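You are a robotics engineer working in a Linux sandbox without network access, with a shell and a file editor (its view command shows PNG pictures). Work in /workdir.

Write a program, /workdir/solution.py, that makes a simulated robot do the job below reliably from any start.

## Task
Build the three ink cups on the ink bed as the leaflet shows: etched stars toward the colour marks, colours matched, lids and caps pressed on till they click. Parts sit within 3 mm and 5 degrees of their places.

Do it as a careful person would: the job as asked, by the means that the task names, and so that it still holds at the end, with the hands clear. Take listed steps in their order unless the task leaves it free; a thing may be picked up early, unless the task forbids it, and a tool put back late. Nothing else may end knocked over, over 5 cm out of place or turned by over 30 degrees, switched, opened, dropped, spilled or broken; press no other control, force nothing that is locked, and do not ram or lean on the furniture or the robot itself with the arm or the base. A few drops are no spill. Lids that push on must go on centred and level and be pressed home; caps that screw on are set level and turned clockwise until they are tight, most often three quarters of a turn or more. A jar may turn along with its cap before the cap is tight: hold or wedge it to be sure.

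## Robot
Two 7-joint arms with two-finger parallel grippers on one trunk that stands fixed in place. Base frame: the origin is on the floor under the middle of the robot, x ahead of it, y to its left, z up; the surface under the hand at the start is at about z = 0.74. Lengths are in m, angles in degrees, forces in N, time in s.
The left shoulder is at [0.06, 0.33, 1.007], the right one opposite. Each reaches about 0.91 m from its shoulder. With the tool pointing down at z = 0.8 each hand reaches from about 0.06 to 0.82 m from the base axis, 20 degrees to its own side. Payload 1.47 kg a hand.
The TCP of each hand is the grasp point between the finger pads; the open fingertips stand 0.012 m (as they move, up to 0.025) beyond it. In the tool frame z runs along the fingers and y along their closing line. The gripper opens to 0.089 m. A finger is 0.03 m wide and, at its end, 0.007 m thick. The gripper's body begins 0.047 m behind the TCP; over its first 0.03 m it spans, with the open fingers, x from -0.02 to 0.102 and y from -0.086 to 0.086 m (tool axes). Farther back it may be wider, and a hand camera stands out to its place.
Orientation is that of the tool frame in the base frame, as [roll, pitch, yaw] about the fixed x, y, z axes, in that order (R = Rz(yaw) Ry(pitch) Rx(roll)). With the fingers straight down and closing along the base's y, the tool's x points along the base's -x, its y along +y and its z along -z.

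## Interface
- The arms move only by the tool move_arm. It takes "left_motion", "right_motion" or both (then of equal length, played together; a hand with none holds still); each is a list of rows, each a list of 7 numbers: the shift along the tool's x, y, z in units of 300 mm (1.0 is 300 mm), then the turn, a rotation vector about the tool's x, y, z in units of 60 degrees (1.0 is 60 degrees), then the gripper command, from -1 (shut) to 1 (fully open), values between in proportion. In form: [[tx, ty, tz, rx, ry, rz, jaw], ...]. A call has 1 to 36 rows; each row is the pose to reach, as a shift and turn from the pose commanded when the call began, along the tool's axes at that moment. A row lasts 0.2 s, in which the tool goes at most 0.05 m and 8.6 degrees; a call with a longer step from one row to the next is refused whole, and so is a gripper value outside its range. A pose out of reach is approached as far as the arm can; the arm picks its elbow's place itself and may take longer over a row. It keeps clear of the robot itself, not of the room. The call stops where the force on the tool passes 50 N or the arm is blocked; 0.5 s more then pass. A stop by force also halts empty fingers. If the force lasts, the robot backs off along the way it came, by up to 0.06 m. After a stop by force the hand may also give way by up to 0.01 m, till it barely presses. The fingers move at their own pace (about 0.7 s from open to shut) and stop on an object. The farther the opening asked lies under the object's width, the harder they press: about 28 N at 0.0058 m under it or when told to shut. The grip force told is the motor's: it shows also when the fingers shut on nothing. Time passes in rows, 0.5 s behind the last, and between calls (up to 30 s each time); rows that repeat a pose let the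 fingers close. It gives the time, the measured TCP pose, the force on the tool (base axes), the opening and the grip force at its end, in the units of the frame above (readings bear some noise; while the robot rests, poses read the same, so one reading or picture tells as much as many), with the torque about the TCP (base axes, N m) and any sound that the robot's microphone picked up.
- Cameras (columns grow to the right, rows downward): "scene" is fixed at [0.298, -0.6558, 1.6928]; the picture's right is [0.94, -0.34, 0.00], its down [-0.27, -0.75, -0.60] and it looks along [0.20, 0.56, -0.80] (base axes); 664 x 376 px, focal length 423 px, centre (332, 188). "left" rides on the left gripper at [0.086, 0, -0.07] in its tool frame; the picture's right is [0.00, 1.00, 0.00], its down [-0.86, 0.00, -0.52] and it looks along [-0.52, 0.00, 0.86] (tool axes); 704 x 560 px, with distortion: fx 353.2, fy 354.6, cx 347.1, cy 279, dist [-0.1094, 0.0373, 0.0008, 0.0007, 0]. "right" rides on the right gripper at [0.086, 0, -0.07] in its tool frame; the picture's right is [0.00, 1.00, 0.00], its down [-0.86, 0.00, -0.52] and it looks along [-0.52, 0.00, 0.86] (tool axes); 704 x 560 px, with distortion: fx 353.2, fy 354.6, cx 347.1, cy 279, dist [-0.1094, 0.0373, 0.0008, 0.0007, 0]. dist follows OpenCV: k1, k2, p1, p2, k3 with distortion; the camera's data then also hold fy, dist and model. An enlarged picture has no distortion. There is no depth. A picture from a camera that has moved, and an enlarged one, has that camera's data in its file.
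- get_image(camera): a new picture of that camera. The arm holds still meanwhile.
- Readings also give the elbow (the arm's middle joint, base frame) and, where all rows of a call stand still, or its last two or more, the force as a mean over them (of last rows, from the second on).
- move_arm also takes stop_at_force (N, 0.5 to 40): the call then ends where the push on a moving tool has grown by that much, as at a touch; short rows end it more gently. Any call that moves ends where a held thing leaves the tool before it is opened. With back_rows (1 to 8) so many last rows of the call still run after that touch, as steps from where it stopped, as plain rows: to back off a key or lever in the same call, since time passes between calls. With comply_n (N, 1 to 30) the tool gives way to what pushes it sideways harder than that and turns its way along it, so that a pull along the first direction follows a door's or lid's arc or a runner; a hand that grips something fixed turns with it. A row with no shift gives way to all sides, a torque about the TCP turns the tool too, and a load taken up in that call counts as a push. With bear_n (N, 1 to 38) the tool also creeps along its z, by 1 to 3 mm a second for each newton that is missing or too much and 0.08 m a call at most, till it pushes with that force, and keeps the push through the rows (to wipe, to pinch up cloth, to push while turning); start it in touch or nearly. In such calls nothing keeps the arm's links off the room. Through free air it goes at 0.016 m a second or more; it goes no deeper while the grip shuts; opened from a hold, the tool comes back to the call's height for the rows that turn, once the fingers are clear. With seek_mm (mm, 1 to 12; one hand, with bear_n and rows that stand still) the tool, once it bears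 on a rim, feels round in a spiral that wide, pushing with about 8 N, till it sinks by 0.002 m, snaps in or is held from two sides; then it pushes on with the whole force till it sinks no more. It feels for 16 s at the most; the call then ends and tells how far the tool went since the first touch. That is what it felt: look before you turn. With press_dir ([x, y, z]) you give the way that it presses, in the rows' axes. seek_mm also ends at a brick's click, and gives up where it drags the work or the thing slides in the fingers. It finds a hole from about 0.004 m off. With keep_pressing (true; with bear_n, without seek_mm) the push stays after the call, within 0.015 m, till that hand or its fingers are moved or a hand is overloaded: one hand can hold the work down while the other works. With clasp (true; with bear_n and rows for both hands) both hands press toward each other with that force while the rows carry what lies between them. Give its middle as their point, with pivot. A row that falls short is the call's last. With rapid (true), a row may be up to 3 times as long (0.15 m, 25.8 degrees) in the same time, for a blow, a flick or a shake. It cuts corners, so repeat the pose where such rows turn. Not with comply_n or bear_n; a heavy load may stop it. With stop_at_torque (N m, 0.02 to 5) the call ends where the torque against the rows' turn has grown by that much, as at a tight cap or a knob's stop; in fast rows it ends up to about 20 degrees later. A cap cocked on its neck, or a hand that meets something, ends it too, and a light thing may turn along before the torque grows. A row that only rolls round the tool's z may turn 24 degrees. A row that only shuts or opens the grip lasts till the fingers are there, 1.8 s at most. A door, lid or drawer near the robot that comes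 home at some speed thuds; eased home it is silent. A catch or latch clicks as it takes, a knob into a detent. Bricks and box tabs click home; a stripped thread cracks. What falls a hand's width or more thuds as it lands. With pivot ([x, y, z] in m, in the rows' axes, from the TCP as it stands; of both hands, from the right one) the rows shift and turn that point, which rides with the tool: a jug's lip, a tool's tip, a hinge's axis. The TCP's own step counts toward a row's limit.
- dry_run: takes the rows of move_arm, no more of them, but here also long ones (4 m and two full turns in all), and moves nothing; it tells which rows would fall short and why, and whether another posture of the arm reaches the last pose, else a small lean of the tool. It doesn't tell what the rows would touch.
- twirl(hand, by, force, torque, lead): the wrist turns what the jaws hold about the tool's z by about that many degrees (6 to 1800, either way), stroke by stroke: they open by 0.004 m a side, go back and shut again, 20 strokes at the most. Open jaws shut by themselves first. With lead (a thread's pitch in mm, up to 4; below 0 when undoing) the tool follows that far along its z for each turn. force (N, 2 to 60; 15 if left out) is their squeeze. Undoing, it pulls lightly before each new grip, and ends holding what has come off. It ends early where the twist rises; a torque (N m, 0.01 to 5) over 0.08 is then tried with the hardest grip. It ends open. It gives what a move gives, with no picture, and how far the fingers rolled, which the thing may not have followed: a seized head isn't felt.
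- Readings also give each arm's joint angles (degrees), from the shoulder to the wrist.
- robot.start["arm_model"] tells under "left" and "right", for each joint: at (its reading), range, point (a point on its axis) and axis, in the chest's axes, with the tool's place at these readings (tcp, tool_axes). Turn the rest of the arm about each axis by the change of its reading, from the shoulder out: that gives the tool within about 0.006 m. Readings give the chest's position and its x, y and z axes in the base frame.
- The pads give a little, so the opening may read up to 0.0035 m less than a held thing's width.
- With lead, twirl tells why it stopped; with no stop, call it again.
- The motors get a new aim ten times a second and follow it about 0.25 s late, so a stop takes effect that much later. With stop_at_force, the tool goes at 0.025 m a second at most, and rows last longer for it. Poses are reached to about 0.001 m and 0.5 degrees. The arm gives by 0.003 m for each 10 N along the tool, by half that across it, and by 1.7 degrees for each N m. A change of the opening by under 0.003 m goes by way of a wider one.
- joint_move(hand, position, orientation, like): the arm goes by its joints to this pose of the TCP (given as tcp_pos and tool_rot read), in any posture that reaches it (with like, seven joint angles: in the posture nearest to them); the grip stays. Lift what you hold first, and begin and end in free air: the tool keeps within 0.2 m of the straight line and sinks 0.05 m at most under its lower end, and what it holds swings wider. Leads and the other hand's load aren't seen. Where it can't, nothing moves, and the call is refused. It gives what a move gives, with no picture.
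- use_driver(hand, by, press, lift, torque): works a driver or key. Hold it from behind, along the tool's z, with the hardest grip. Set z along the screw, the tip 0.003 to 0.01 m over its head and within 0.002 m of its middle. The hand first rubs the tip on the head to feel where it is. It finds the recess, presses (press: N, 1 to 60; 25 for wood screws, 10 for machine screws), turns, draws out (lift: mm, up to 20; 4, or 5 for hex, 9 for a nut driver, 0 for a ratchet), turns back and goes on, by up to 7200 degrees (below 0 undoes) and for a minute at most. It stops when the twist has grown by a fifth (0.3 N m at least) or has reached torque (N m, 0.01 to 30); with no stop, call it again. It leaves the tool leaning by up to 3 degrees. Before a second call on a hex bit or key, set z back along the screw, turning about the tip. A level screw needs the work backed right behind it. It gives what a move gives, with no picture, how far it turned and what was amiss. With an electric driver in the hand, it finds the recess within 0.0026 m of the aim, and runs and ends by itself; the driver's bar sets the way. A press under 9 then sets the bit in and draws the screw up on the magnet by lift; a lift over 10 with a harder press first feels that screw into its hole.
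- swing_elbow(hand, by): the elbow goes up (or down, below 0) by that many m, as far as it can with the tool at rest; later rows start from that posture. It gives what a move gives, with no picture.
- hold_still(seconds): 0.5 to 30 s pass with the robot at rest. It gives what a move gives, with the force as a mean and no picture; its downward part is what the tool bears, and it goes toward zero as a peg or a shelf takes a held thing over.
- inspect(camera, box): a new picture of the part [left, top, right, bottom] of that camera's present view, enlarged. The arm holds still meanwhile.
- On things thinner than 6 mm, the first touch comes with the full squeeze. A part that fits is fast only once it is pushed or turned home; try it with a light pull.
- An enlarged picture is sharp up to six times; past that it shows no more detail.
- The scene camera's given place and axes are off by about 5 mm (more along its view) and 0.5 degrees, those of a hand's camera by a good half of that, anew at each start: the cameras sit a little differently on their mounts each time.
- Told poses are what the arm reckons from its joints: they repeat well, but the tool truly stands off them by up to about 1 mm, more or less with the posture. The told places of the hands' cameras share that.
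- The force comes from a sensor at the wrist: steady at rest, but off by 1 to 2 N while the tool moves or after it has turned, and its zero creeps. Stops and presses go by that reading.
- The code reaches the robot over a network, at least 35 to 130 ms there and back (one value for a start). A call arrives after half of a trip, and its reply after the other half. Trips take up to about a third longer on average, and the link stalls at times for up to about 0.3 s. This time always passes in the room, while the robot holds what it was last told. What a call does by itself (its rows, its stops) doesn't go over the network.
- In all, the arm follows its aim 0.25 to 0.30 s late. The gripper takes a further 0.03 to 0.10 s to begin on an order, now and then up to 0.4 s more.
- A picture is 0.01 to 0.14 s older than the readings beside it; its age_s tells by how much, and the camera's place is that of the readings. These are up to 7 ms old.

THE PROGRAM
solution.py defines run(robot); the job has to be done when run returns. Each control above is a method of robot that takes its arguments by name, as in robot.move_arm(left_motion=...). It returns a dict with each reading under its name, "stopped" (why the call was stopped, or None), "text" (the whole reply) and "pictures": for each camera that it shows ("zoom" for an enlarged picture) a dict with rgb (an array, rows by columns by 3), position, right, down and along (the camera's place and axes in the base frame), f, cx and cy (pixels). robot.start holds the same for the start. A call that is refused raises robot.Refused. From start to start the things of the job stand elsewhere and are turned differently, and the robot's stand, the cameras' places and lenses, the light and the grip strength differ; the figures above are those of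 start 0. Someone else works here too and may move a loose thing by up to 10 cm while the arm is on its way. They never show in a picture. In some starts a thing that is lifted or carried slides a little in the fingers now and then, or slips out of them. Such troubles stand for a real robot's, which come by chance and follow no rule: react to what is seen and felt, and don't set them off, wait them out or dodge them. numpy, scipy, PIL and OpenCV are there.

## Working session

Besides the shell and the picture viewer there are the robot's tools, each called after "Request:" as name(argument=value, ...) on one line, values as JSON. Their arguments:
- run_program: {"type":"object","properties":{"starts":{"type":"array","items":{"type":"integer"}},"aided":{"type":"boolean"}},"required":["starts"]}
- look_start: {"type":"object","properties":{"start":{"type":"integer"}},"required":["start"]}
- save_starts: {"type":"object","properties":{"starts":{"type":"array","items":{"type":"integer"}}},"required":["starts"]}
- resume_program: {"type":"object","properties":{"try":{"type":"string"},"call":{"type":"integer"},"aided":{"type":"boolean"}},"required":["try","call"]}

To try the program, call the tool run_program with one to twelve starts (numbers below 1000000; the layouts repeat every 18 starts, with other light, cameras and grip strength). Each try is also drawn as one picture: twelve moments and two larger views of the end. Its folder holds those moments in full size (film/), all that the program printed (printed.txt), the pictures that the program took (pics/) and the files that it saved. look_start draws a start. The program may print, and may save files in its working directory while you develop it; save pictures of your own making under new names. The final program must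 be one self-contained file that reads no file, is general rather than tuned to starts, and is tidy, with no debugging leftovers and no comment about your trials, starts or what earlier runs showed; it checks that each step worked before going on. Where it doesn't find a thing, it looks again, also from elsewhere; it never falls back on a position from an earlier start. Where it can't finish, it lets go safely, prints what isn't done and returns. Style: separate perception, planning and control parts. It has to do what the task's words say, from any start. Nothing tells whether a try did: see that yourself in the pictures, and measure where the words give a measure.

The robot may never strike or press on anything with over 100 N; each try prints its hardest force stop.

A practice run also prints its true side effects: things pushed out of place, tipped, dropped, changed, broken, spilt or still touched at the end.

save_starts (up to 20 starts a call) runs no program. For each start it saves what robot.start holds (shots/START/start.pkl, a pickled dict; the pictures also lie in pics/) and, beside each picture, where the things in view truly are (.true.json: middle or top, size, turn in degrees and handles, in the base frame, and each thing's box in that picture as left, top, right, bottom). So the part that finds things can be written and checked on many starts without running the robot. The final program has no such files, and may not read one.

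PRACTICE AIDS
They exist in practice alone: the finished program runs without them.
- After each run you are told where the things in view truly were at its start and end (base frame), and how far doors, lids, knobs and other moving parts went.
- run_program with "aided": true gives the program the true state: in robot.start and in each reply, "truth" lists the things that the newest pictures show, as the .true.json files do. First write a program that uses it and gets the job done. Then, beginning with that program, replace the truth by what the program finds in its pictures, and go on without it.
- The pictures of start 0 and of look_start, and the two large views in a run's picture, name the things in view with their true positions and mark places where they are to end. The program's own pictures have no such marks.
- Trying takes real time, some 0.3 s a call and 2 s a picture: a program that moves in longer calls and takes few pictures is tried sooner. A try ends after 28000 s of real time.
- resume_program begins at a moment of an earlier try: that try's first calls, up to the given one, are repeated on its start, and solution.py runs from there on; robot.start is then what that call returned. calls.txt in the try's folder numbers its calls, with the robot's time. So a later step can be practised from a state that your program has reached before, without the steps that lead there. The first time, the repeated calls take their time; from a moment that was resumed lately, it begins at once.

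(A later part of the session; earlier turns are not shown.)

```bash
cd /workdir; cat src/d_control.py
```

```text
# ============================================================================
# Control
# ============================================================================

class Trouble(Exception):
    """Something went wrong that another try may mend."""


class Cramped(Trouble):
    """The arm's joints kept it from a stance."""


class Stuck(Exception):
    """The job cannot be finished."""


class Arm:
    """One arm with its hand and camera. It takes true stances and speaks to the robot in told ones."""

    def __init__(self, robot, hand):
        start = robot.start
        self.robot, self.hand, self.side = robot, hand, 1 if hand == 'left' else -1
        shoulder = start['chest position'] + np.dot(start['arm_model'][hand]['point'][0], start['chest axes'])
        self.reach = Reach(1000 * shoulder)
        wrist_turn = self.side * start[f'{hand}_joint angles'][6]
        self.aim = np.r_[0, 0, 0, self.reach.heading(1000 * np.array(start[f'{hand}_tcp_pos'])) + wrist_turn, 0, 0]
        self.note(start)
        self.aim = self.told            # the told stance that the robot was last sent to
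        self.is_cramped = False         # whether its joints have kept it from a stance
        self.opening = FULL_OPENING     # what the fingers were last told
        self.load = None                # what they hold, with its pose in the tool's frame
        self.dropped = None             # what has slipped out of them, with its pose where that was
        self.eye = Eye(inverse(tool_pose(self.told)) @ camera_pose(start['pictures'][hand]))

    def note(self, reply):
        axes = Rotation.from_euler('xyz', reply[f'{self.hand}_tool_rot'], degrees=True).as_matrix()
        self.told = stance_of(pose_of(1000 * np.array(reply[f'{self.hand}_tcp_pos']), axes), self.aim[3])
        self.width, self.joints = 1000 * reply[f'{self.hand}_grip_width'], reply[f'{self.hand}_joint angles']
        self.force = np.linalg.norm(reply[f'{self.hand}_contact_force'])

    def error(self, stance):
        return np.r_[self.eye.offset + attitude(*stance[3:]) @ self.eye.shift, 0, 0, 0]

    @property
    def stance(self):
        return self.told + self.error(self.told)

    @property
    def pose(self):
        return tool_pose(self.stance)

    @property
    def held(self):
        """What the hand holds, with its pose in the base frame."""
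        return replace(self.load, pose=self.pose @ self.load.pose)

    @property
    def is_wound_up(self):
        """Whether the arm is far from a plain posture, in which alone its told poses have been calibrated."""
        return self.is_cramped or abs(self.joints[2]) > 95 or abs(self.joints[4]) > 120 or self.joints[5] < 5

    def send(self, path, **options):
        """One call through told stances; tells whether it was stopped."""
        start, jaw = self.aim, float(np.clip(2 * self.opening / FULL_OPENING - 1, -1, 1))
        rows = [[*(twist_of(inverse(tool_pose(start)) @ tool_pose(stance)) / np.repeat((300, 60), 3)).tolist(), jaw]
                for stance in path]
        reply = self.robot.move_arm(**{f'{self.hand}_motion': rows}, **options)
        self.aim = path[-1]
        self.note(reply)
        if reply['stopped'] or 'bear_n' in options:
            self.aim = self.told
        if self.load is not None:
            self.load.clicked |= any(sound in str(reply.get('heard')) for sound in ('snap', 'click'))
            if self.width < 0.6 * GRIP_WIDTHS[self.load.shape] or 'left the tool' in reply['text']:
                path = np.array([start, *path])
                earlier = path[max(np.abs(path - self.told).sum(1).argmin() - 2, 0)]
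                self.dropped = replace(self.load, pose=tool_pose(earlier + self.error(earlier)) @ self.load.pose)
                self.load = None
                raise Trouble(f'the {self.dropped} slipped out of the fingers')
        return bool(reply['stopped'])

    def move(self, stances):
        """Goes through the stances in free air and comes to rest."""
        goals = [stance - self.error(stance) for stance in stances]
        for _ in range(3):
            path = between([self.aim] + goals, 48, 8.4)[1:] + goals[-1:]
            for first in range(0, len(path), 36):
                if self.send(path[first:first + 36]) or self.force > 12:
                    self.aim = self.told
                    raise Trouble('the hand was stopped on its way')
            miss, goals = self.told - self.aim, goals[-1:]
            if np.abs(miss).max() < 3:
                self.aim = self.aim + miss * np.repeat((0.5, 0.3), 3)
                return
            self.aim = self.told
            if np.abs(miss).max() > 25:
                break
        self.is_cramped = True
        raise Cramped('the hand fell short of its goal')

    def swing(self, stance):
        """Goes by its joints to a high stance, in a plain posture; tells whether it could."""
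        goal, heading = stance - self.error(stance), self.reach.heading(stance)
        plain = [-self.side * heading, 0, 0, 120, 0, 60, self.side * wrapped(stance[3] - heading)]
        orientation = Rotation.from_matrix(attitude(*goal[3:])).as_euler('xyz', degrees=True)
        try:
            reply = self.robot.joint_move(hand=self.hand, position=(goal[:3] / 1000).tolist(),
                                          orientation=orientation.tolist(), like=[float(angle) for angle in plain])
        except self.robot.Refused:
            return False
        self.aim, self.is_cramped = goal, False
        self.note(reply)
        if reply['stopped']:
            self.aim = self.told
        return not reply['stopped']

    def feel(self, stance, force=4.0):
        """Goes slowly to a stance, or till it touches something; tells whether it did."""
        start, goal = self.aim, stance - self.error(stance)
        touched = self.send(between([start, goal], 3, 2)[1:37] or [goal], stop_at_force=force)
        if touched:
            way = (goal - start)[:3]
            self.aim = start + (goal - start) * ((self.told - start)[:3] @ way) / (way @ way)
        return touched

    def bear(self, force, seek=None):
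        """Presses down; with seek it feels round, so many mm wide, for a place to sink into."""
        options = {'seek_mm': seek} if seek else {}
        self.send([self.aim] * (3 if seek else 8), bear_n=force,
                  press_dir=(-UP @ attitude(*self.aim[3:])).tolist(), **options)

    def grip(self, opening):
        self.opening = opening
        self.send([self.aim])

    def release(self, opening):
        """Lets the load go; gives it with its pose in the base frame."""
        thing, self.load = self.held, None
        self.grip(opening)
        return thing

    def picture(self):
        return self.robot.get_image(camera=self.hand)['pictures'][self.hand]

    def look(self):
        sight = Sight(self.picture(), self.eye, self.width)
        self.told = stance_of(sight.told_tool, self.aim[3])
        return sight


class Builder:
    """Does the job step by step and checks each step."""
    ROUND = ((420, 420), (420, 130), (600, 130), (780, 130), (780, 420), (600, 420))
    TRIES = 20                  # carries that may go by without a step done

    def __init__(self, robot):
        self.arms = {hand: Arm(robot, hand) for hand in ('left', 'right')}
        self.world = self.planner = None
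        self.working = None     # the arm that is not parked
        self.carry = None       # the carry that was begun last
        self.botched = set()    # steps whose part felt as if it were home and was not

    # Moving about

    def go(self, arm, stance, opening=None):
        """Takes the working arm to a stance by a clear route."""
        widest = arm.width if arm.load else max(arm.width, opening or 0)
        if opening is not None and arm.load is None and self.planner.spare_room(arm.hand, arm.stance, widest) < 0:
            self.go(arm, self.planner.lookout(arm.hand, arm.stance, arm.width))
        route = self.planner.route(arm.hand, arm.stance, stance, widest, arm.load)
        if route is None:
            raise Trouble('there is no clear route')
        arm.opening = arm.opening if opening is None else opening
        arm.move(route)

    def travel(self, arm, stance, opening):
        """Takes an empty hand to a stance, in a plain posture and with the other one parked."""
        if self.working is not arm or arm.is_wound_up:
            self.park()
            self.working = arm
            arm.swing(self.planner.entry(arm.hand, stance))
        self.go(arm, stance, opening)

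    def park(self):
        arm = self.working
        if arm is not None:
            try:
                self.go(arm, np.r_[arm.reach.parking[:3], arm.stance[3:]] if arm.is_cramped else arm.reach.parking)
            except Cramped:
                if arm.stance[2] < Planner.HIGH:
                    raise
            if arm.is_wound_up and not arm.swing(arm.reach.parking):
                arm.move([arm.reach.parking])
        self.working = None

    def view(self, place, distance, turn, lean):
        """A picture of a place, taken by the hand that is better placed for it."""
        arm = min(self.arms.values(), key=lambda arm: arm.reach.distance(place) - 120 * (arm is self.working))
        stance = viewpoint(place, arm.reach.heading(place) + turn, lean, distance)
        stance = arm.reach.nearer(stance, min(arm.reach.distance(stance) - 330, 0))
        self.travel(arm, self.planner.first_clear(arm.hand, stance, FULL_OPENING), FULL_OPENING)
        return arm.look()

    # Finding things

    @staticmethod
    def tour(arm, stances):
        """Pictures from high stances, for as long as nothing is known of the table."""
        pictures = []
        for stance in map(arm.reach.drawn_in, [*stances, arm.reach.parking]):
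            if not arm.swing(stance):
                arm.move([arm.reach.drawn_in(stance) for stance in between([arm.stance, stance], 48, 8.4)])
            if len(pictures) < len(stances):
                pictures.append(arm.picture())
        return pictures

    def touch_bed(self, arm):
        """Sets the shut fingertips on the floor of the bed's nearest pocket."""
        place, leans = carried(self.world.bed.pose, (0, arm.side * PITCH, 0)), np.arange(0, 51, 10)
        poses = np.array([pinch(place, 0, arm.reach.heading(place), lean) for lean in leans])
        stance = arm.reach.stance(poses[np.argmin(arm.reach.cost(poses) + (leans / 25) ** 2)])
        if not self.planner.can_stand(arm.hand, shifted(stance, UP), 0):
            return []
        self.travel(arm, shifted(stance, 20 * UP), 0.0)
        arm.feel(shifted(stance, -5 * UP), 3.0)
        arm.bear(3)
        if np.abs(arm.stance - stance).max() > 4:
            return []
        point = np.array([-FINGER_HALF_WIDTH if stance[4] > 5 else 0, 0, fingertip(0)])
        return [Touch(arm.eye, tool_pose(arm.told), point)]

    def survey(self):
        """Looks the table over, calibrates the cameras and hands on the bed and takes stock."""
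        def overhead(x, y):
            return viewpoint(np.array([x, y, TABLE_HEIGHT]), 0, 31, 320)

        def sights_from(arm, stances):
            return [Sight(picture, arm.eye, FULL_OPENING) for picture in self.tour(arm, stances)]

        arms, sights, angled = self.arms.values(), [], []
        for arm in arms:
            arm.move([arm.reach.parking])
        for arm in arms:
            pictures = self.tour(arm, [overhead(x, arm.side * y) for x, y in self.ROUND])
            arm.eye.adjust(pictures)
            sights += [Sight(picture, arm.eye, FULL_OPENING) for picture in pictures]
        bed = find_bed(sights)
        if bed is None:
            for arm in arms:
                sights += sights_from(arm, [viewpoint(np.array([x, 0, TABLE_HEIGHT]), 0, 25, 400) for x in (500, 700)])
            bed = find_bed(sights)
        if bed is None:
            raise Stuck('the ink bed was not found')
        for arm in arms:
            end, wing = carried(bed.pose, (0, arm.side * 50, 0)), bed.pose[1, 3] + arm.side * 450
            stances = [overhead(x, wing) for x in (450, 720) if arm.side * wing > 500]
            stances += [viewpoint(end, arm.side * turn, lean, 240) for turn, lean in ((60, 8), (-20, 8), (-100, 15))]
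            views = sights_from(arm, stances)
            sights, angled = sights + views[:-3], angled + views[-3:]
        self.map_out(bed, sights, angled, [])
        self.map_out(bed, sights, angled, [touch for arm in arms for touch in self.touch_bed(arm)])
        if self.world.wanting() or set(self.world.marks) != set(HUES):
            self.look_everywhere()

    def map_out(self, bed, sights, angled, touches):
        calibrate(bed, sights + angled, touches)
        self.world = World(bed, sights)
        self.planner = Planner({hand: arm.reach for hand, arm in self.arms.items()}, self.world)

    def look_everywhere(self):
        """Looks the whole table over again, from other places than at first; gives the pictures."""
        world, sights = self.world, []
        for side in (1, -1):
            for x, y in ((450, 500), (650, 500), (850, 400), (850, 130), (650, 170), (450, 170)):
                sights.append(self.view(np.array([x, world.bed.pose[1, 3] + side * y, world.table.z]), 340, 0, 25))
        world.review(sights)
        if not world.lost():
            world.restock(sights)
        world.marks = [new or old for new, old in zip(mark_colours(world.bed, sights), world.marks)]
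        return sights

    def search_near(self, thing, turns, distance):
        """Searches round the place where a thing was lost, for it and for others that are lost near there."""
        sights = [self.view(thing.middle, distance, turn, 10) for turn in turns]
        self.world.review(sights)
        for lost in self.world.lost():
            if gap(lost.pose, thing.pose) < 120:
                self.world.find(lost, sights, lost.middle + grid(2 * Hunt.TILE, 2 * Hunt.TILE))

    def search(self, thing):
        """Searches for a lost thing: close by, from other sides, and then all over the table."""
        for turns, distance in (((0, 80, -80), 250), ((130, 40, -40, -130), 210)):
            if thing.lost:
                self.search_near(thing, turns, distance)
        if thing.lost:
            places = grid(900, 2 * Hunt.TILE) + self.world.bed.middle
            self.world.find(thing, self.look_everywhere(), places[self.world.table.margin(places) > -Hunt.TILE])
            if not thing.lost:
                thing.lost = True
                self.search_near(thing, (0, 80, -80), 250)
        if thing.lost:
            raise Stuck(f'the {thing} was not found again')

    # Handling parts

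    def take(self, carry):
        """Picks a thing up; gives the arm that holds it."""
        arm, thing, grip = self.arms[carry.hand], carry.thing, carry.grip
        pick, planned = arm.reach.stance(carry.pick), thing.pose
        self.travel(arm, self.planner.lookout(arm.hand, np.r_[pick[:4], max(pick[4], -15), 0], grip.opening), grip.opening)
        sight = arm.look()
        self.world.review([sight])
        seen = self.world.sighting(thing, [sight])
        if seen is None or seen.score < CLEAR:
            thing.lost = True
            self.planner.failed.append((arm.hand, carry.pick))
            raise Trouble(f'the {thing} is not where it was')
        thing.pose, thing.lost = seen.pose, False
        pick = stance_of(thing.pose @ inverse(planned) @ carry.pick, pick[3])
        if self.world.lost() or not self.planner.can_stand(arm.hand, pick, grip.opening, thing):
            raise Trouble(f'things have moved round the {thing}')
        self.planner.failed.append((arm.hand, carry.pick))      # till it has worked
        self.go(arm, approach_to(pick, thing, grip))
        arm.feel(shifted(pick, -grip.sink * UP))
        if arm.stance[2] - pick[2] > 3:
            thing.lost = True
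            raise Trouble(f'the fingers met something over the {thing}')
        arm.grip(0.0)
        if not grip.is_shut_on_it(arm.width):
            thing.lost = True
            arm.grip(grip.opening)
            raise Trouble(f'the fingers did not shut on the {thing}')
        self.planner.failed.pop()
        slid = (inverse(arm.pose) @ tool_pose(pick))[:3, 3] * [1, 0, 1]
        arm.load = replace(thing, pose=pose_of(slid) @ inverse(grip.hold), clicked=False)
        self.world.things.remove(thing)
        return arm

    def look_with_load(self, arm, stance):
        """Carries the load to a stance and measures how it is held; gives the picture."""
        self.go(arm, stance)
        sight = arm.look()
        for span, swing in ((6, 9), (max(16, arm.load.shape.radius / 2), 45)):
            held = arm.held
            if fit_held(held, sight, span, swing):
                arm.load.pose = inverse(arm.pose) @ held.pose
                break
        return sight

    def set_down(self, arm, carry):
        """Sets the load down on the table."""
        put, table = arm.reach.stance(carry.put), self.world.table
        self.look_with_load(arm, self.planner.first_clear(arm.hand, put, arm.width, arm.load))
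        put = stance_to_hold(arm.load, carry.goal.pose, put)
        if not self.planner.can_stand(arm.hand, shifted(put, 3 * UP), carry.grip.opening):
            raise Trouble(f'the {arm.load} sits badly in the fingers')
        self.go(arm, shifted(put, 12 * UP))
        arm.feel(shifted(put, -4 * UP))
        thing = arm.release(carry.grip.opening)
        thing.pose, thing.lost = thing.at_rest(table.z), self.world.is_astray(thing)
        self.world.things.append(thing)

    def insert(self, arm, step, put, leeway):
        """Lowers the load into its seat and presses it home; tells whether it got there."""
        def height():
            return (arm.held.pose - tool_pose(put) @ arm.load.pose)[2, 3]

        def is_home():
            return arm.load.clicked if step.shape in CLICKING else step.is_felt_home(touch, height(), leeway)

        self.go(arm, shifted(put, (step.lead + 10) * UP))
        if not arm.feel(shifted(put, (step.catch + 2.5) * UP)):
            arm.feel(shifted(put, (put - arm.stance)[:3] * [1, 1, 0] - 3 * UP))
        touch = height()
        if touch > step.catch + 3.5:
            return False
        for force, seek in ((5, None), (7, 3), (7, 4)):
            if not is_home() or step in self.botched and seek != 4:
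                arm.bear(force, seek)
        if step.shape in CLICKING:
            for force in (12, 18, 25)[:3 if step.shape is LID else 2]:
                if not is_home() and height() < step.catch - 1.5 + leeway:
                    arm.bear(force)
        if is_home() and height() > 1.3:
            arm.bear(5)
        return is_home()

    def centre(self, arm, lid):
        """Eases a finished cup, which the hand holds by its cap, back to the middle of its play."""
        goal = arm.stance
        for _ in range(4):
            drift = self.world.drift(lid, arm.look(), arm.held)
            goal = shifted(goal, -0.8 * drift)
            if np.linalg.norm(drift) < 1.1 or arm.feel(goal):
                break

    def fit(self, arm, carry):
        """Fits the load into its seat, lets go and looks at how it sits there."""
        step, put, opening = carry.step, arm.reach.stance(carry.put), carry.grip.opening
        for leeway in (0, 0.4, 0.8, 1.2):
            sight = self.look_with_load(arm, self.planner.lookout(arm.hand, put, arm.width, arm.load))
            seat = self.world.seat_shown(step, sight, arm.held)
            put = stance_to_hold(arm.load, seat, put)
            if not self.planner.can_stand(arm.hand, put, opening):
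                raise Trouble(f'the {arm.load} sits badly in the fingers')
            if self.insert(arm, step, put, leeway):
                break
        else:
            self.planner.failed.append((arm.hand, carry.put))
            raise Trouble(f'the {arm.load} did not go home')
        if step.shape is CAP:
            self.centre(arm, self.world.seated[step.base_key])
        seat = self.world.seat_of(step)
        thing = replace(arm.release(opening), pose=seat, lost=True)
        self.world.things.append(thing)
        self.go(arm, self.planner.lookout(arm.hand, arm.stance, opening))
        sights = [arm.look()]
        seen = self.world.sighting(thing, sights, 3.0, 1.0)
        if seen is not None and settle(seen, sights, self.world.others(thing)) and seen.score > CLEAR:
            if step.is_done_by(seen, seat, 2.0):
                return self.world.add_to_work(thing, step)
        self.botched.add(step)
        raise Trouble(f'the {thing} does not look seated')

    def empty_hand(self):
        """Sets down what a hand still holds after some trouble, and notes what it has dropped."""
        arm = self.working
        if arm is not None and arm.load is not None:
            hold = inverse(arm.load.pose)
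            carry = self.planner.way_out(arm.hand, arm.held, replace(self.carry.grip, hold=hold))
            if carry is None:
                raise Stuck(f'there is no room to set the {arm.load} down')
            self.set_down(arm, carry)
        if arm is not None and arm.dropped is not None:
            self.world.things.append(replace(arm.dropped, lost=True))
            arm.dropped = None

    def advance(self, stages):
        """Puts right what has gone wrong and makes the next carry."""
        world = self.world
        self.empty_hand()
        while world.lost():
            self.search(world.lost()[0])
        for step in stages[0]:
            for part in world.parts_for(step):
                if step.is_done_by(part, world.seat_of(step), 1.0):
                    return world.add_to_work(part, step)
        if not all(map(world.parts_for, stages[0])):
            self.look_everywhere()
            if not world.lost() and not all(map(world.parts_for, stages[0])):
                raise Stuck(f'a {stages[0][0].shape.name} is missing')
            return
        self.carry = self.planner.next_carry(stages)
        if self.carry is None:
            raise Stuck(f'no hand can bring {self.planner.next_step(stages[0])}')
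        finish = self.set_down if self.carry.step is None else self.fit
        finish(self.take(self.carry), self.carry)

    def build(self):
        self.survey()
        while stages_left(self.world.seated):
            done = len(self.world.seated)
            for _ in range(self.TRIES):
                try:
                    self.advance(stages_left(self.world.seated))
                except Trouble as trouble:
                    print(f'Trying again: {trouble}.')
                if len(self.world.seated) > done:
                    break
            else:
                raise Stuck('too many tries have failed')

    def withdraw(self):
        """Leaves both hands empty and clear of the work."""
        arm = self.working
        for _ in range(3):
            try:
                self.empty_hand()
                return self.park()
            except (Trouble, Stuck):
                if arm.load is not None:
                    arm.feel(shifted(arm.stance, -100 * UP))
                    self.world.things.append(arm.release(min(arm.width + PLAY, FULL_OPENING)))

    def undone(self):
        return [str(step) for stage in stages_left(self.world.seated if self.world else ()) for step in stage]


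def run(robot):
    builder = Builder(robot)
    for task in builder.build, builder.withdraw:
        try:
            task()
        except (Stuck, Trouble, robot.Refused) as reason:
            print(f'Stopped: {reason}.')
    undone = builder.undone()
    print('Not done: ' + ', '.join(undone) + '.' if undone else 'All three ink cups are built.')
```

```bash
cd /workdir; sed -n 1,380p src/b_perception.py
```

```text
# ============================================================================
# Perception
# ============================================================================

CLEAR = 0.38    # the share of its edges that must show for a thing to count as seen
SURE = 0.55     # and for a search to end


@lru_cache(maxsize=4)
def undistortion(lens, size, margin):
    f, fy, cx, cy, *dist = lens
    real = np.array([[f, 0, cx], [0, fy, cy], [0, 0, 1]])
    ideal = np.array([[f, 0, cx + margin], [0, f, cy + margin], [0, 0, 1]])
    return cv2.initUndistortRectifyMap(real, np.array(dist), None, ideal,
                                       (size[1] + 2 * margin, size[0] + 2 * margin), cv2.CV_32FC1)


def camera_pose(picture):
    axes = np.array([picture['right'], picture['down'], picture['along']], float).T
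    return pose_of(1000 * np.array(picture['position']), Rotation.from_matrix(axes).as_matrix())


def edge_field(image):
    """Edge directions as doubled angles, with lengths near 1 at clear edges."""
    dx, dy = cv2.Sobel(image, -1, 1, 0, scale=1 / 8), cv2.Sobel(image, -1, 0, 1, scale=1 / 8)
    total = np.ones((1, 3), np.float32)
    xx, yy, xy = (cv2.transform(term, total) for term in (dx * dx, dy * dy, dx * dy))
    weight = xx + yy + (2.0 + 0.008 * cv2.transform(image, total)) ** 2
    return np.dstack([(xx - yy) / weight, 2 * xy / weight])


def doubled(normals):
    return np.c_[normals[:, 0] ** 2 - normals[:, 1] ** 2, 2 * normals[:, 0] * normals[:, 1]]


def sampled(image, pixels, interpolation=cv2.INTER_LINEAR):
    pixels = pixels.astype(np.float32)
    return cv2.remap(image, pixels[..., 0], pixels[..., 1], interpolation)


class Eye:
    """What is known about one hand's camera."""

    def __init__(self, mount):
        self.told_mount = mount         # its pose in the tool's frame, as the robot tells it
        self.mount = mount              # and as it was found to be
        self.offset = np.zeros(3)       # how far the hand stands off its told places, in the base frame
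        self.shift = np.zeros(3)        # and further in its own frame
        self.swivel = np.eye(4)         # how it is turned against them
        self.tint = np.zeros(2)         # the chroma that the table has in it
        self.brightness = 100.0         # and the table's brightness

    def adjust(self, pictures):
        """Finds its place on the hand and its colour cast from pictures of the table, taken with open fingers."""
        steady = Sight(dict(pictures[0], rgb=np.median([picture['rgb'] for picture in pictures], 0)), self)
        fingers = Thing(FINGERTIPS, steady.tool)
        traces = [Trace(steady, fingers)]
        right, down, along = steady.camera[:3, :3].T
        slide(fingers, traces, np.vstack([grid(7, 0.55, right, down) + along * depth for depth in range(-14, 15)]))
        refine(fingers, traces, steady.tool, (3, 3, 3, 0.001, 0.001, 0.001), (0.6, 0.4, 0.3))
        if fingers.score > 0.5:
            self.mount = inverse(fingers.pose) @ steady.camera
        table = np.median(steady.image[steady.clear > 0], 0)
        self.tint, self.brightness = chroma_of(table), table.mean()


class Sight:
    """One picture of a hand's camera, freed of distortion and, at a given opening, of the fingers."""

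    def __init__(self, picture, eye, opening=None):
        self.eye, self.told_tool = eye, camera_pose(picture) @ inverse(eye.told_mount)
        self.f, self.centre = float(picture['f']), np.array([picture['cx'], picture['cy']]) - 0.5
        image = np.asarray(picture['rgb'], np.float32)
        self.clear = np.ones(image.shape[:2], np.uint8)
        if picture.get('dist') is not None:
            margin = 24
            maps = undistortion((self.f, picture['fy'], *self.centre, *picture['dist']), image.shape[:2], margin)
            image = cv2.remap(image, *maps, cv2.INTER_CUBIC)
            self.clear = cv2.remap(self.clear, *maps, cv2.INTER_NEAREST)
            self.centre = self.centre + margin
        self.image = cv2.GaussianBlur(np.maximum(image, 0), (0, 0), 0.7)
        for piece in [] if opening is None else finger_pieces(opening) + [PALM.corners()]:
            cv2.fillConvexPoly(self.clear, self.hull(carried(self.tool, piece)), 0)
        self.clear = cv2.erode(self.clear, np.ones((9, 9), np.uint8), borderValue=0)
        self.field = edge_field(self.image) * self.clear[..., None]

    @property
    def tool(self):
        return pose_of(self.eye.offset) @ self.told_tool @ pose_of(self.eye.shift)

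    @property
    def camera(self):
        return self.tool @ self.eye.swivel @ self.eye.mount

    def project(self, points):
        """The points' pixels, and how many mm a pixel spans at each."""
        local = carried(inverse(self.camera), points)
        depth = np.maximum(local[..., 2:], 1.0)
        return self.centre + self.f * local[..., :2] / depth, depth[..., 0] / self.f

    def hull(self, points):
        return cv2.convexHull(np.clip(self.project(points)[0], -2e4, 2e4).astype(np.int32))

    def shows(self, points):
        """Which points lie in the picture and are not hidden by the hand."""
        return sampled(self.clear, self.project(points)[0][None], cv2.INTER_NEAREST)[0] > 0

    def is_open_to(self, points, others):
        """Which points none of these things hides from the camera."""
        seen = np.ones(len(points), bool)
        rays = self.camera[:3, 3] - points
        rays /= np.linalg.norm(rays, axis=1, keepdims=True)
        for other in others:
            size = np.hypot(other.shape.radius, other.shape.height / 2)
            near = np.flatnonzero(seen & (np.linalg.norm(np.cross(other.middle - points, rays), axis=1) < size))
            gone = np.full(len(near), 0.8)
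            for stride in np.linspace(0.8, 1.8, 30):
                if not len(near):
                    break
                distance = other.distance(points[near] + rays[near] * gone[:, None])
                seen[near] = distance > -0.15
                going = seen[near] & (gone < 400)
                near, gone = near[going], (gone + distance + stride)[going]
        return seen

    def chroma(self, points):
        """Median chroma, against the table's, and brightness at the points."""
        rgb = np.median(sampled(self.image, self.project(points)[0][None])[0], 0)
        return chroma_of(rgb) - self.eye.tint, rgb.mean()

    def from_above(self, z, corner, size, cell):
        """The picture laid on a level plane: columns run along x, rows along y."""
        plane = np.array([[cell, 0, corner[0]], [0, cell, corner[1]], [0, 0, z], [0, 0, 1]])
        lens = np.array([[self.f, 0, self.centre[0]], [0, self.f, self.centre[1]], [0, 0, 1]])
        warp = lens @ inverse(self.camera)[:3] @ plane
        image = cv2.warpPerspective(self.image, warp, size, flags=cv2.INTER_LINEAR | cv2.WARP_INVERSE_MAP)
        clear = cv2.warpPerspective(self.clear, warp, size, flags=cv2.INTER_NEAREST | cv2.WARP_INVERSE_MAP)
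        ahead = warp[2, 0] * np.arange(size[0]) + warp[2, 1] * np.arange(size[1])[:, None] + warp[2, 2] > 20
        return image, clear * ahead


def chroma_of(rgb):
    logs = np.log(np.asarray(rgb) + 8.0)
    return logs[..., ::2] - logs[..., 1:2]


HUES = {'red': (1.0, -0.03), 'yellow': (0.3, -0.95), 'blue': (-0.48, 0.88)}


def colour_name(chroma):
    name = max(HUES, key=lambda hue: chroma @ HUES[hue])
    return name if chroma @ HUES[name] > (0.2 if name == 'blue' else 0.45) else None


class Trace:
    """The edges of a thing that one picture should show."""

    def __init__(self, sight, thing, others=()):
        self.sight = sight
        edges = thing.shape.edges_from(carried(inverse(thing.pose), sight.camera[:3, 3]))
        points, hiding = carried(thing.pose, edges[:, :3]), [other for other in others if other is not thing]
        seen, self.share = sight.shows(points), 0.0
        if seen.any():
            facing = sight.is_open_to(points, [thing])
            seen &= facing
            seen[seen] = sight.is_open_to(points[seen], hiding)
            self.share = seen.sum() / max(facing.sum(), 1)
        self.edges = edges[seen]

    def rebase(self, pose):
        """Takes the edges into the frame in which the thing has this pose."""
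        self.edges = np.c_[carried(pose, self.edges[:, :3]), self.edges[:, 3:] @ pose[:3, :3].T]
        return self

    def lay(self, pose):
        """The edges' points, pixels, normals in the picture and mm per pixel."""
        points = carried(pose, self.edges[:, :3])
        pixels, scale = self.sight.project(points)
        along = self.sight.project(points + 0.1 * self.edges[:, 3:] @ pose[:3, :3].T)[0] - pixels
        along /= np.linalg.norm(along, axis=1, keepdims=True) + 1e-9
        return points, pixels, along[:, ::-1] * [-1, 1], scale

    def overlap(self, pose, shifts):
        """For each shift of the thing, how well the picture's edges lie on its own."""
        points, _, normals, _ = self.lay(pose)
        camera = self.sight.camera
        points, shifts = carried(inverse(camera), points).astype(np.float32), shifts @ camera[:3, :3]
        x, y, depth = (points[:, k] + shifts[:, k, None].astype(np.float32) for k in range(3))
        scale, (column, row) = self.sight.f / np.maximum(depth, 1), self.sight.centre.tolist()
        found = cv2.remap(self.sight.field, column + x * scale, row + y * scale, cv2.INTER_LINEAR)
        return found.reshape(len(shifts), -1) @ doubled(normals).ravel().astype(np.float32)

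    def match(self, pose, reach):
        """For each edge point the nearest clear edge: its offset in mm, and its strength."""
        points, pixels, normals, scale = self.lay(pose)
        spread = np.maximum(reach / scale, 0.9)[:, None]
        offsets = np.arange(-np.ceil(2 * spread.max()) - 1, np.ceil(2 * spread.max()) + 1.1, 0.5)
        across = pixels[:, None] + normals[:, None] * offsets[:, None]
        along = (normals[:, ::-1] * [1, -1])[:, None]
        profile = sum(sampled(self.sight.image, across + k * along, cv2.INTER_CUBIC) for k in (-1.5, 0, 1.5)) / 3
        slope = np.linalg.norm(profile[:, 2:] - profile[:, :-2], axis=2)
        before, peak, after = slope[:, :-2], slope[:, 1:-1], slope[:, 2:]
        offsets = offsets[2:-2] + 0.25 * (before - after) / np.minimum(before - 2 * peak + after, -1e-6)
        aligned = np.einsum('nsk,nk->ns', sampled(self.sight.field, across[:, 2:-2]), doubled(normals))
        strength = np.maximum(aligned, 0) * ((peak >= before) & (peak > after))
        best = np.arange(len(points)), (strength * np.sqrt(peak) * np.exp(-0.5 * (offsets / spread) ** 2)).argmax(1)
        offset = np.where(strength[best] > 0, offsets[best], 0)
        return points, normals, offset * scale, strength[best] / (1 + (offset / spread[:, 0]) ** 4)

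    def evidence(self, pose, frame, reach):
        """Normal equations for the twist, in a frame, that lays the edges on the picture's."""
        points, normals, offset, weight = self.match(pose, reach)
        camera = self.sight.camera
        local = carried(inverse(camera), points)
        pull = np.c_[normals, -(normals * local[:, :2]).sum(1) / local[:, 2]] @ camera[:3, :3].T @ frame[:3, :3]
        rows = np.c_[pull, np.radians(np.cross(carried(inverse(frame), points), pull))]
        return rows.T @ (rows * weight[:, None]), rows.T @ (offset * weight), weight.sum()


def traces_of(thing, sights, others=(), share=0.24):
    """The thing's traces in those pictures that should show such a share of its edges."""
    traces = [Trace(sight, thing, others) for sight in sights]
    return [trace for trace in traces if trace.share >= share]


def slide(thing, traces, shifts, turns=(np.eye(4),), reluctance=2.0):
    """Moves a thing by that one of the turns and shifts which suits the pictures best; small ones win ties."""
    scores = np.array([sum(trace.overlap(turn @ thing.pose, shifts) for trace in traces) for turn in turns])
    lengths = np.linalg.norm(shifts, axis=1)
    angles = np.linalg.norm([twist_of(turn)[3:] for turn in turns], axis=1, keepdims=True)
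    scores -= reluctance * (lengths / lengths.max() + angles / max(angles.max(), 1))
    turn, shift = np.unravel_index(scores.argmax(), scores.shape)
    thing.pose = pose_of(shifts[shift]) @ turns[turn] @ thing.pose


def refine(thing, traces, frame, freedom, reaches=(1.5, 1.0, 0.6, 0.4, 0.4)):
    """Fits a thing's pose to the pictures; freedom is its spread of shift and turn in the frame."""
    start, twist, stiffness = thing.pose, np.zeros(6), np.diag(1 / np.square(freedom))
    for reach in reaches:
        weights, pull, support = map(sum, zip(*(trace.evidence(thing.pose, frame, reach) for trace in traces)))
        twist = twist + np.linalg.solve(weights + stiffness, pull - stiffness @ twist)
        thing.pose = nudge(twist, frame) @ start
    thing.score = support / sum(len(trace.edges) for trace in traces)


def grid(span, step, first=(1, 0, 0), second=(0, 1, 0)):
    steps = np.arange(-int(span / step), int(span / step) + 1) * step
    return np.array([a * np.asarray(first) + b * np.asarray(second) for a in steps for b in steps])


def locate(thing, sights, others=(), span=5.0, swing=4.0, share=0.24, rise=0.01):
    """Fits a thing's place and yaw near its present pose; tells whether it was in view at all."""
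    traces = traces_of(thing, sights, others, share)
    if not traces:
        return False
    frame, shows_yaw = pose_of(thing.middle), not thing.shape.is_round or 20 < slant_of(thing.pose) < 160
    yaws = np.linspace(-swing, swing, 2 * int(swing * thing.shape.radius / 120) + 3) if shows_yaw else [0]
    slide(thing, traces, grid(span, max(1.0, span / 10)), [nudge(np.r_[0, 0, 0, 0, 0, yaw], frame) for yaw in yaws])
    refine(thing, traces, frame, (10, 10, rise, 0.001, 0.001, 10 if shows_yaw else 0.001))
    return True


def settle(thing, sights, others=(), tilts=()):
    """Fits a thing's height and tilt too, trying these tilts first; tells whether it was in view at all."""
    traces = traces_of(thing, sights, others)
    frame = thing.pose @ pose_of(thing.shape.level * UP)
    if traces and tilts:
        axes = circle(1, 0, count=12)[:, :3]
        turns = [nudge(np.r_[0, 0, 0, tilt * axis], frame) for tilt in tilts for axis in axes] + [np.eye(4)]
        slide(thing, traces, np.vstack([grid(2.6, 1.3) + z * UP for z in np.arange(-4.5, 5, 1.5)]), turns)
        return settle(thing, sights, others)
    if traces:
        refine(thing, traces, frame, (5, 5, 3, 5, 5, 0.001 if thing.shape.is_round else 5))
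    return bool(traces)


def skin_tone(thing, sights, points=None):
    """A thing's chroma and its brightness against the picture's, or None where it is not in view."""
    if points is None:
        points = thing.shape.skin if slant_of(thing.pose) < 20 else thing.shape.surface
    points, tones = carried(thing.pose, points), []
    for sight in sights:
        seen = sight.shows(points)
        if seen.mean() > 0.4:
            chroma, brightness = sight.chroma(points[seen])
            tones.append(np.r_[chroma, brightness / sight.eye.brightness])
    return np.median(tones, 0) if tones else None


def looks_right(thing, sights):
    """Whether a thing's colour suits its kind; notes that colour."""
    tone = skin_tone(thing, sights)
    if tone is None or thing.shape is BED:
        return tone is not None
    thing.colour = colour_name(tone[:2])
    darkest, brightest = {CAP: (0, 1.0), RING: (1.15, 9), LEAFLET: (1.15, 9)}.get(thing.shape, (0, 9))
    return (thing.colour is not None) == (thing.shape in COLOURED) and darkest < tone[2] < brightest


def mark_colours(bed, sights):
    tones = [skin_tone(bed, sights, mark_points(station)) for station in STATIONS]
    return [None if tone is None else colour_name(tone[:2]) for tone in tones]


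class Mosaic:
    """Pictures laid together on level planes; columns run along x, rows along y."""
    VIEW = 420

    def __init__(self, sights, cell):
        places = np.array([sight.camera[:2, 3] for sight in sights])
        self.sights, self.cell, self.corner = sights, cell, places.min(0) - self.VIEW
        self.size = ((np.ptp(places, axis=0) + 2 * self.VIEW) / cell // 6 * 6).astype(int)

    def mean(self, z, feature, depth):
        """The mean over the pictures of what feature(image, eye) gives on the plane at z."""
        total = np.zeros((*self.size[::-1], depth), np.float32)
        count = np.zeros((*self.size[::-1], 1), np.float32)
        for sight in self.sights:
            low, high = (np.clip((sight.camera[:2, 3] + way - self.corner) / self.cell, 0, self.size).astype(int)
                         for way in (-self.VIEW, self.VIEW))
            image, clear = sight.from_above(z, self.corner + low * self.cell, tuple(high - low), self.cell)
            window = np.s_[low[1]:high[1], low[0]:high[0]]
            total[window] += feature(image, sight.eye) * clear[..., None]
            count[window] += clear[..., None]
        return total / np.maximum(count, 1)


def table_coloured(image, eye):
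    brightness = image.mean(2, keepdims=True) / eye.brightness
    tinge = np.linalg.norm(chroma_of(image) - eye.tint, axis=2, keepdims=True)
    return (tinge < 0.16) & (brightness > 0.5) & (brightness < 1.7)


def find_table(sights, z):
    mosaic = Mosaic(sights, 4.0)
    bare = (mosaic.mean(z, table_coloured, 1)[..., 0] > 0.5).astype(np.uint8)
    bare = cv2.morphologyEx(bare, cv2.MORPH_OPEN, np.ones((9, 9), np.uint8))
    largest = max(cv2.findContours(bare, cv2.RETR_EXTERNAL, cv2.CHAIN_APPROX_SIMPLE)[0], key=cv2.contourArea)
    outline = cv2.convexHull(cv2.approxPolyDP(cv2.convexHull(largest), 1.5, True))[:, 0]
    return Table(z, mosaic.corner + outline * mosaic.cell)


def guesses(shape, sights, z, count, table=None):
    """Poses at which the shape's outline, standing at the height z, may show."""
    mosaic, shrink = Mosaic(sights, 1.25), 1 if shape.is_round else 2 if shape is PLATE else 3
    edges = cv2.resize(mosaic.mean(z + shape.level, lambda image, eye: edge_field(image), 2), None,
                       fx=1 / shrink, fy=1 / shrink, interpolation=cv2.INTER_AREA)
    cell = mosaic.cell * shrink
    layers, half = cv2.split(edges), int(shape.radius / cell) + 2
    yaws = [0] if shape.is_round else np.arange(-90, 90, 7.5 if shape is PLATE else 2.5)
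    best, best_yaw = np.full(edges.shape[:2], -1, np.float32), np.zeros(edges.shape[:2])
    for yaw in yaws:
        points, tangents = (part @ turned(yaw * UP).T for part in np.split(shape.outline, 2, 1))
        column, row = np.rint(points[:, :2] / cell + half).astype(int).T
        kernel = np.zeros((2 * half + 1, 2 * half + 1, 2), np.float32)
        np.add.at(kernel, (row, column), -doubled(tangents) / len(points))
        score = sum(cv2.filter2D(layer, -1, kernel[..., k], borderType=cv2.BORDER_CONSTANT)
                    for k, layer in enumerate(layers))
        best_yaw[score > best] = yaw
        best = np.maximum(best, score)
    poses = []
    while len(poses) < count and best.max() > 0.15:
        row, column = np.unravel_index(best.argmax(), best.shape)
        place = mosaic.corner + np.array([column, row]) * cell + (cell - mosaic.cell) / 2
        if table is None or table.margin(place) > 15:
            poses.append(upright(*place, z, best_yaw[row, column]))
        cv2.circle(best, (int(column), int(row)), int(min(shape.radius, 30) / cell), 0, -1)
    return poses


def candidates(shape, sights, z, count, table=None, others=()):
    """Upright things of one shape that the pictures show, the clearest first."""
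    found = []
    for pose in guesses(shape, sights, z, count, table):
        ways = [pose] if shape.is_round or shape is LEAFLET else [pose, pose @ upright(0, 0, 0, 180)]
        span = 3.0 if shape.is_round else 20.0 if shape is LEAFLET else 8.0
        things = [Thing(shape, way) for way in ways]
        things = [thing for thing in things if locate(thing, sights, others, span)]
```

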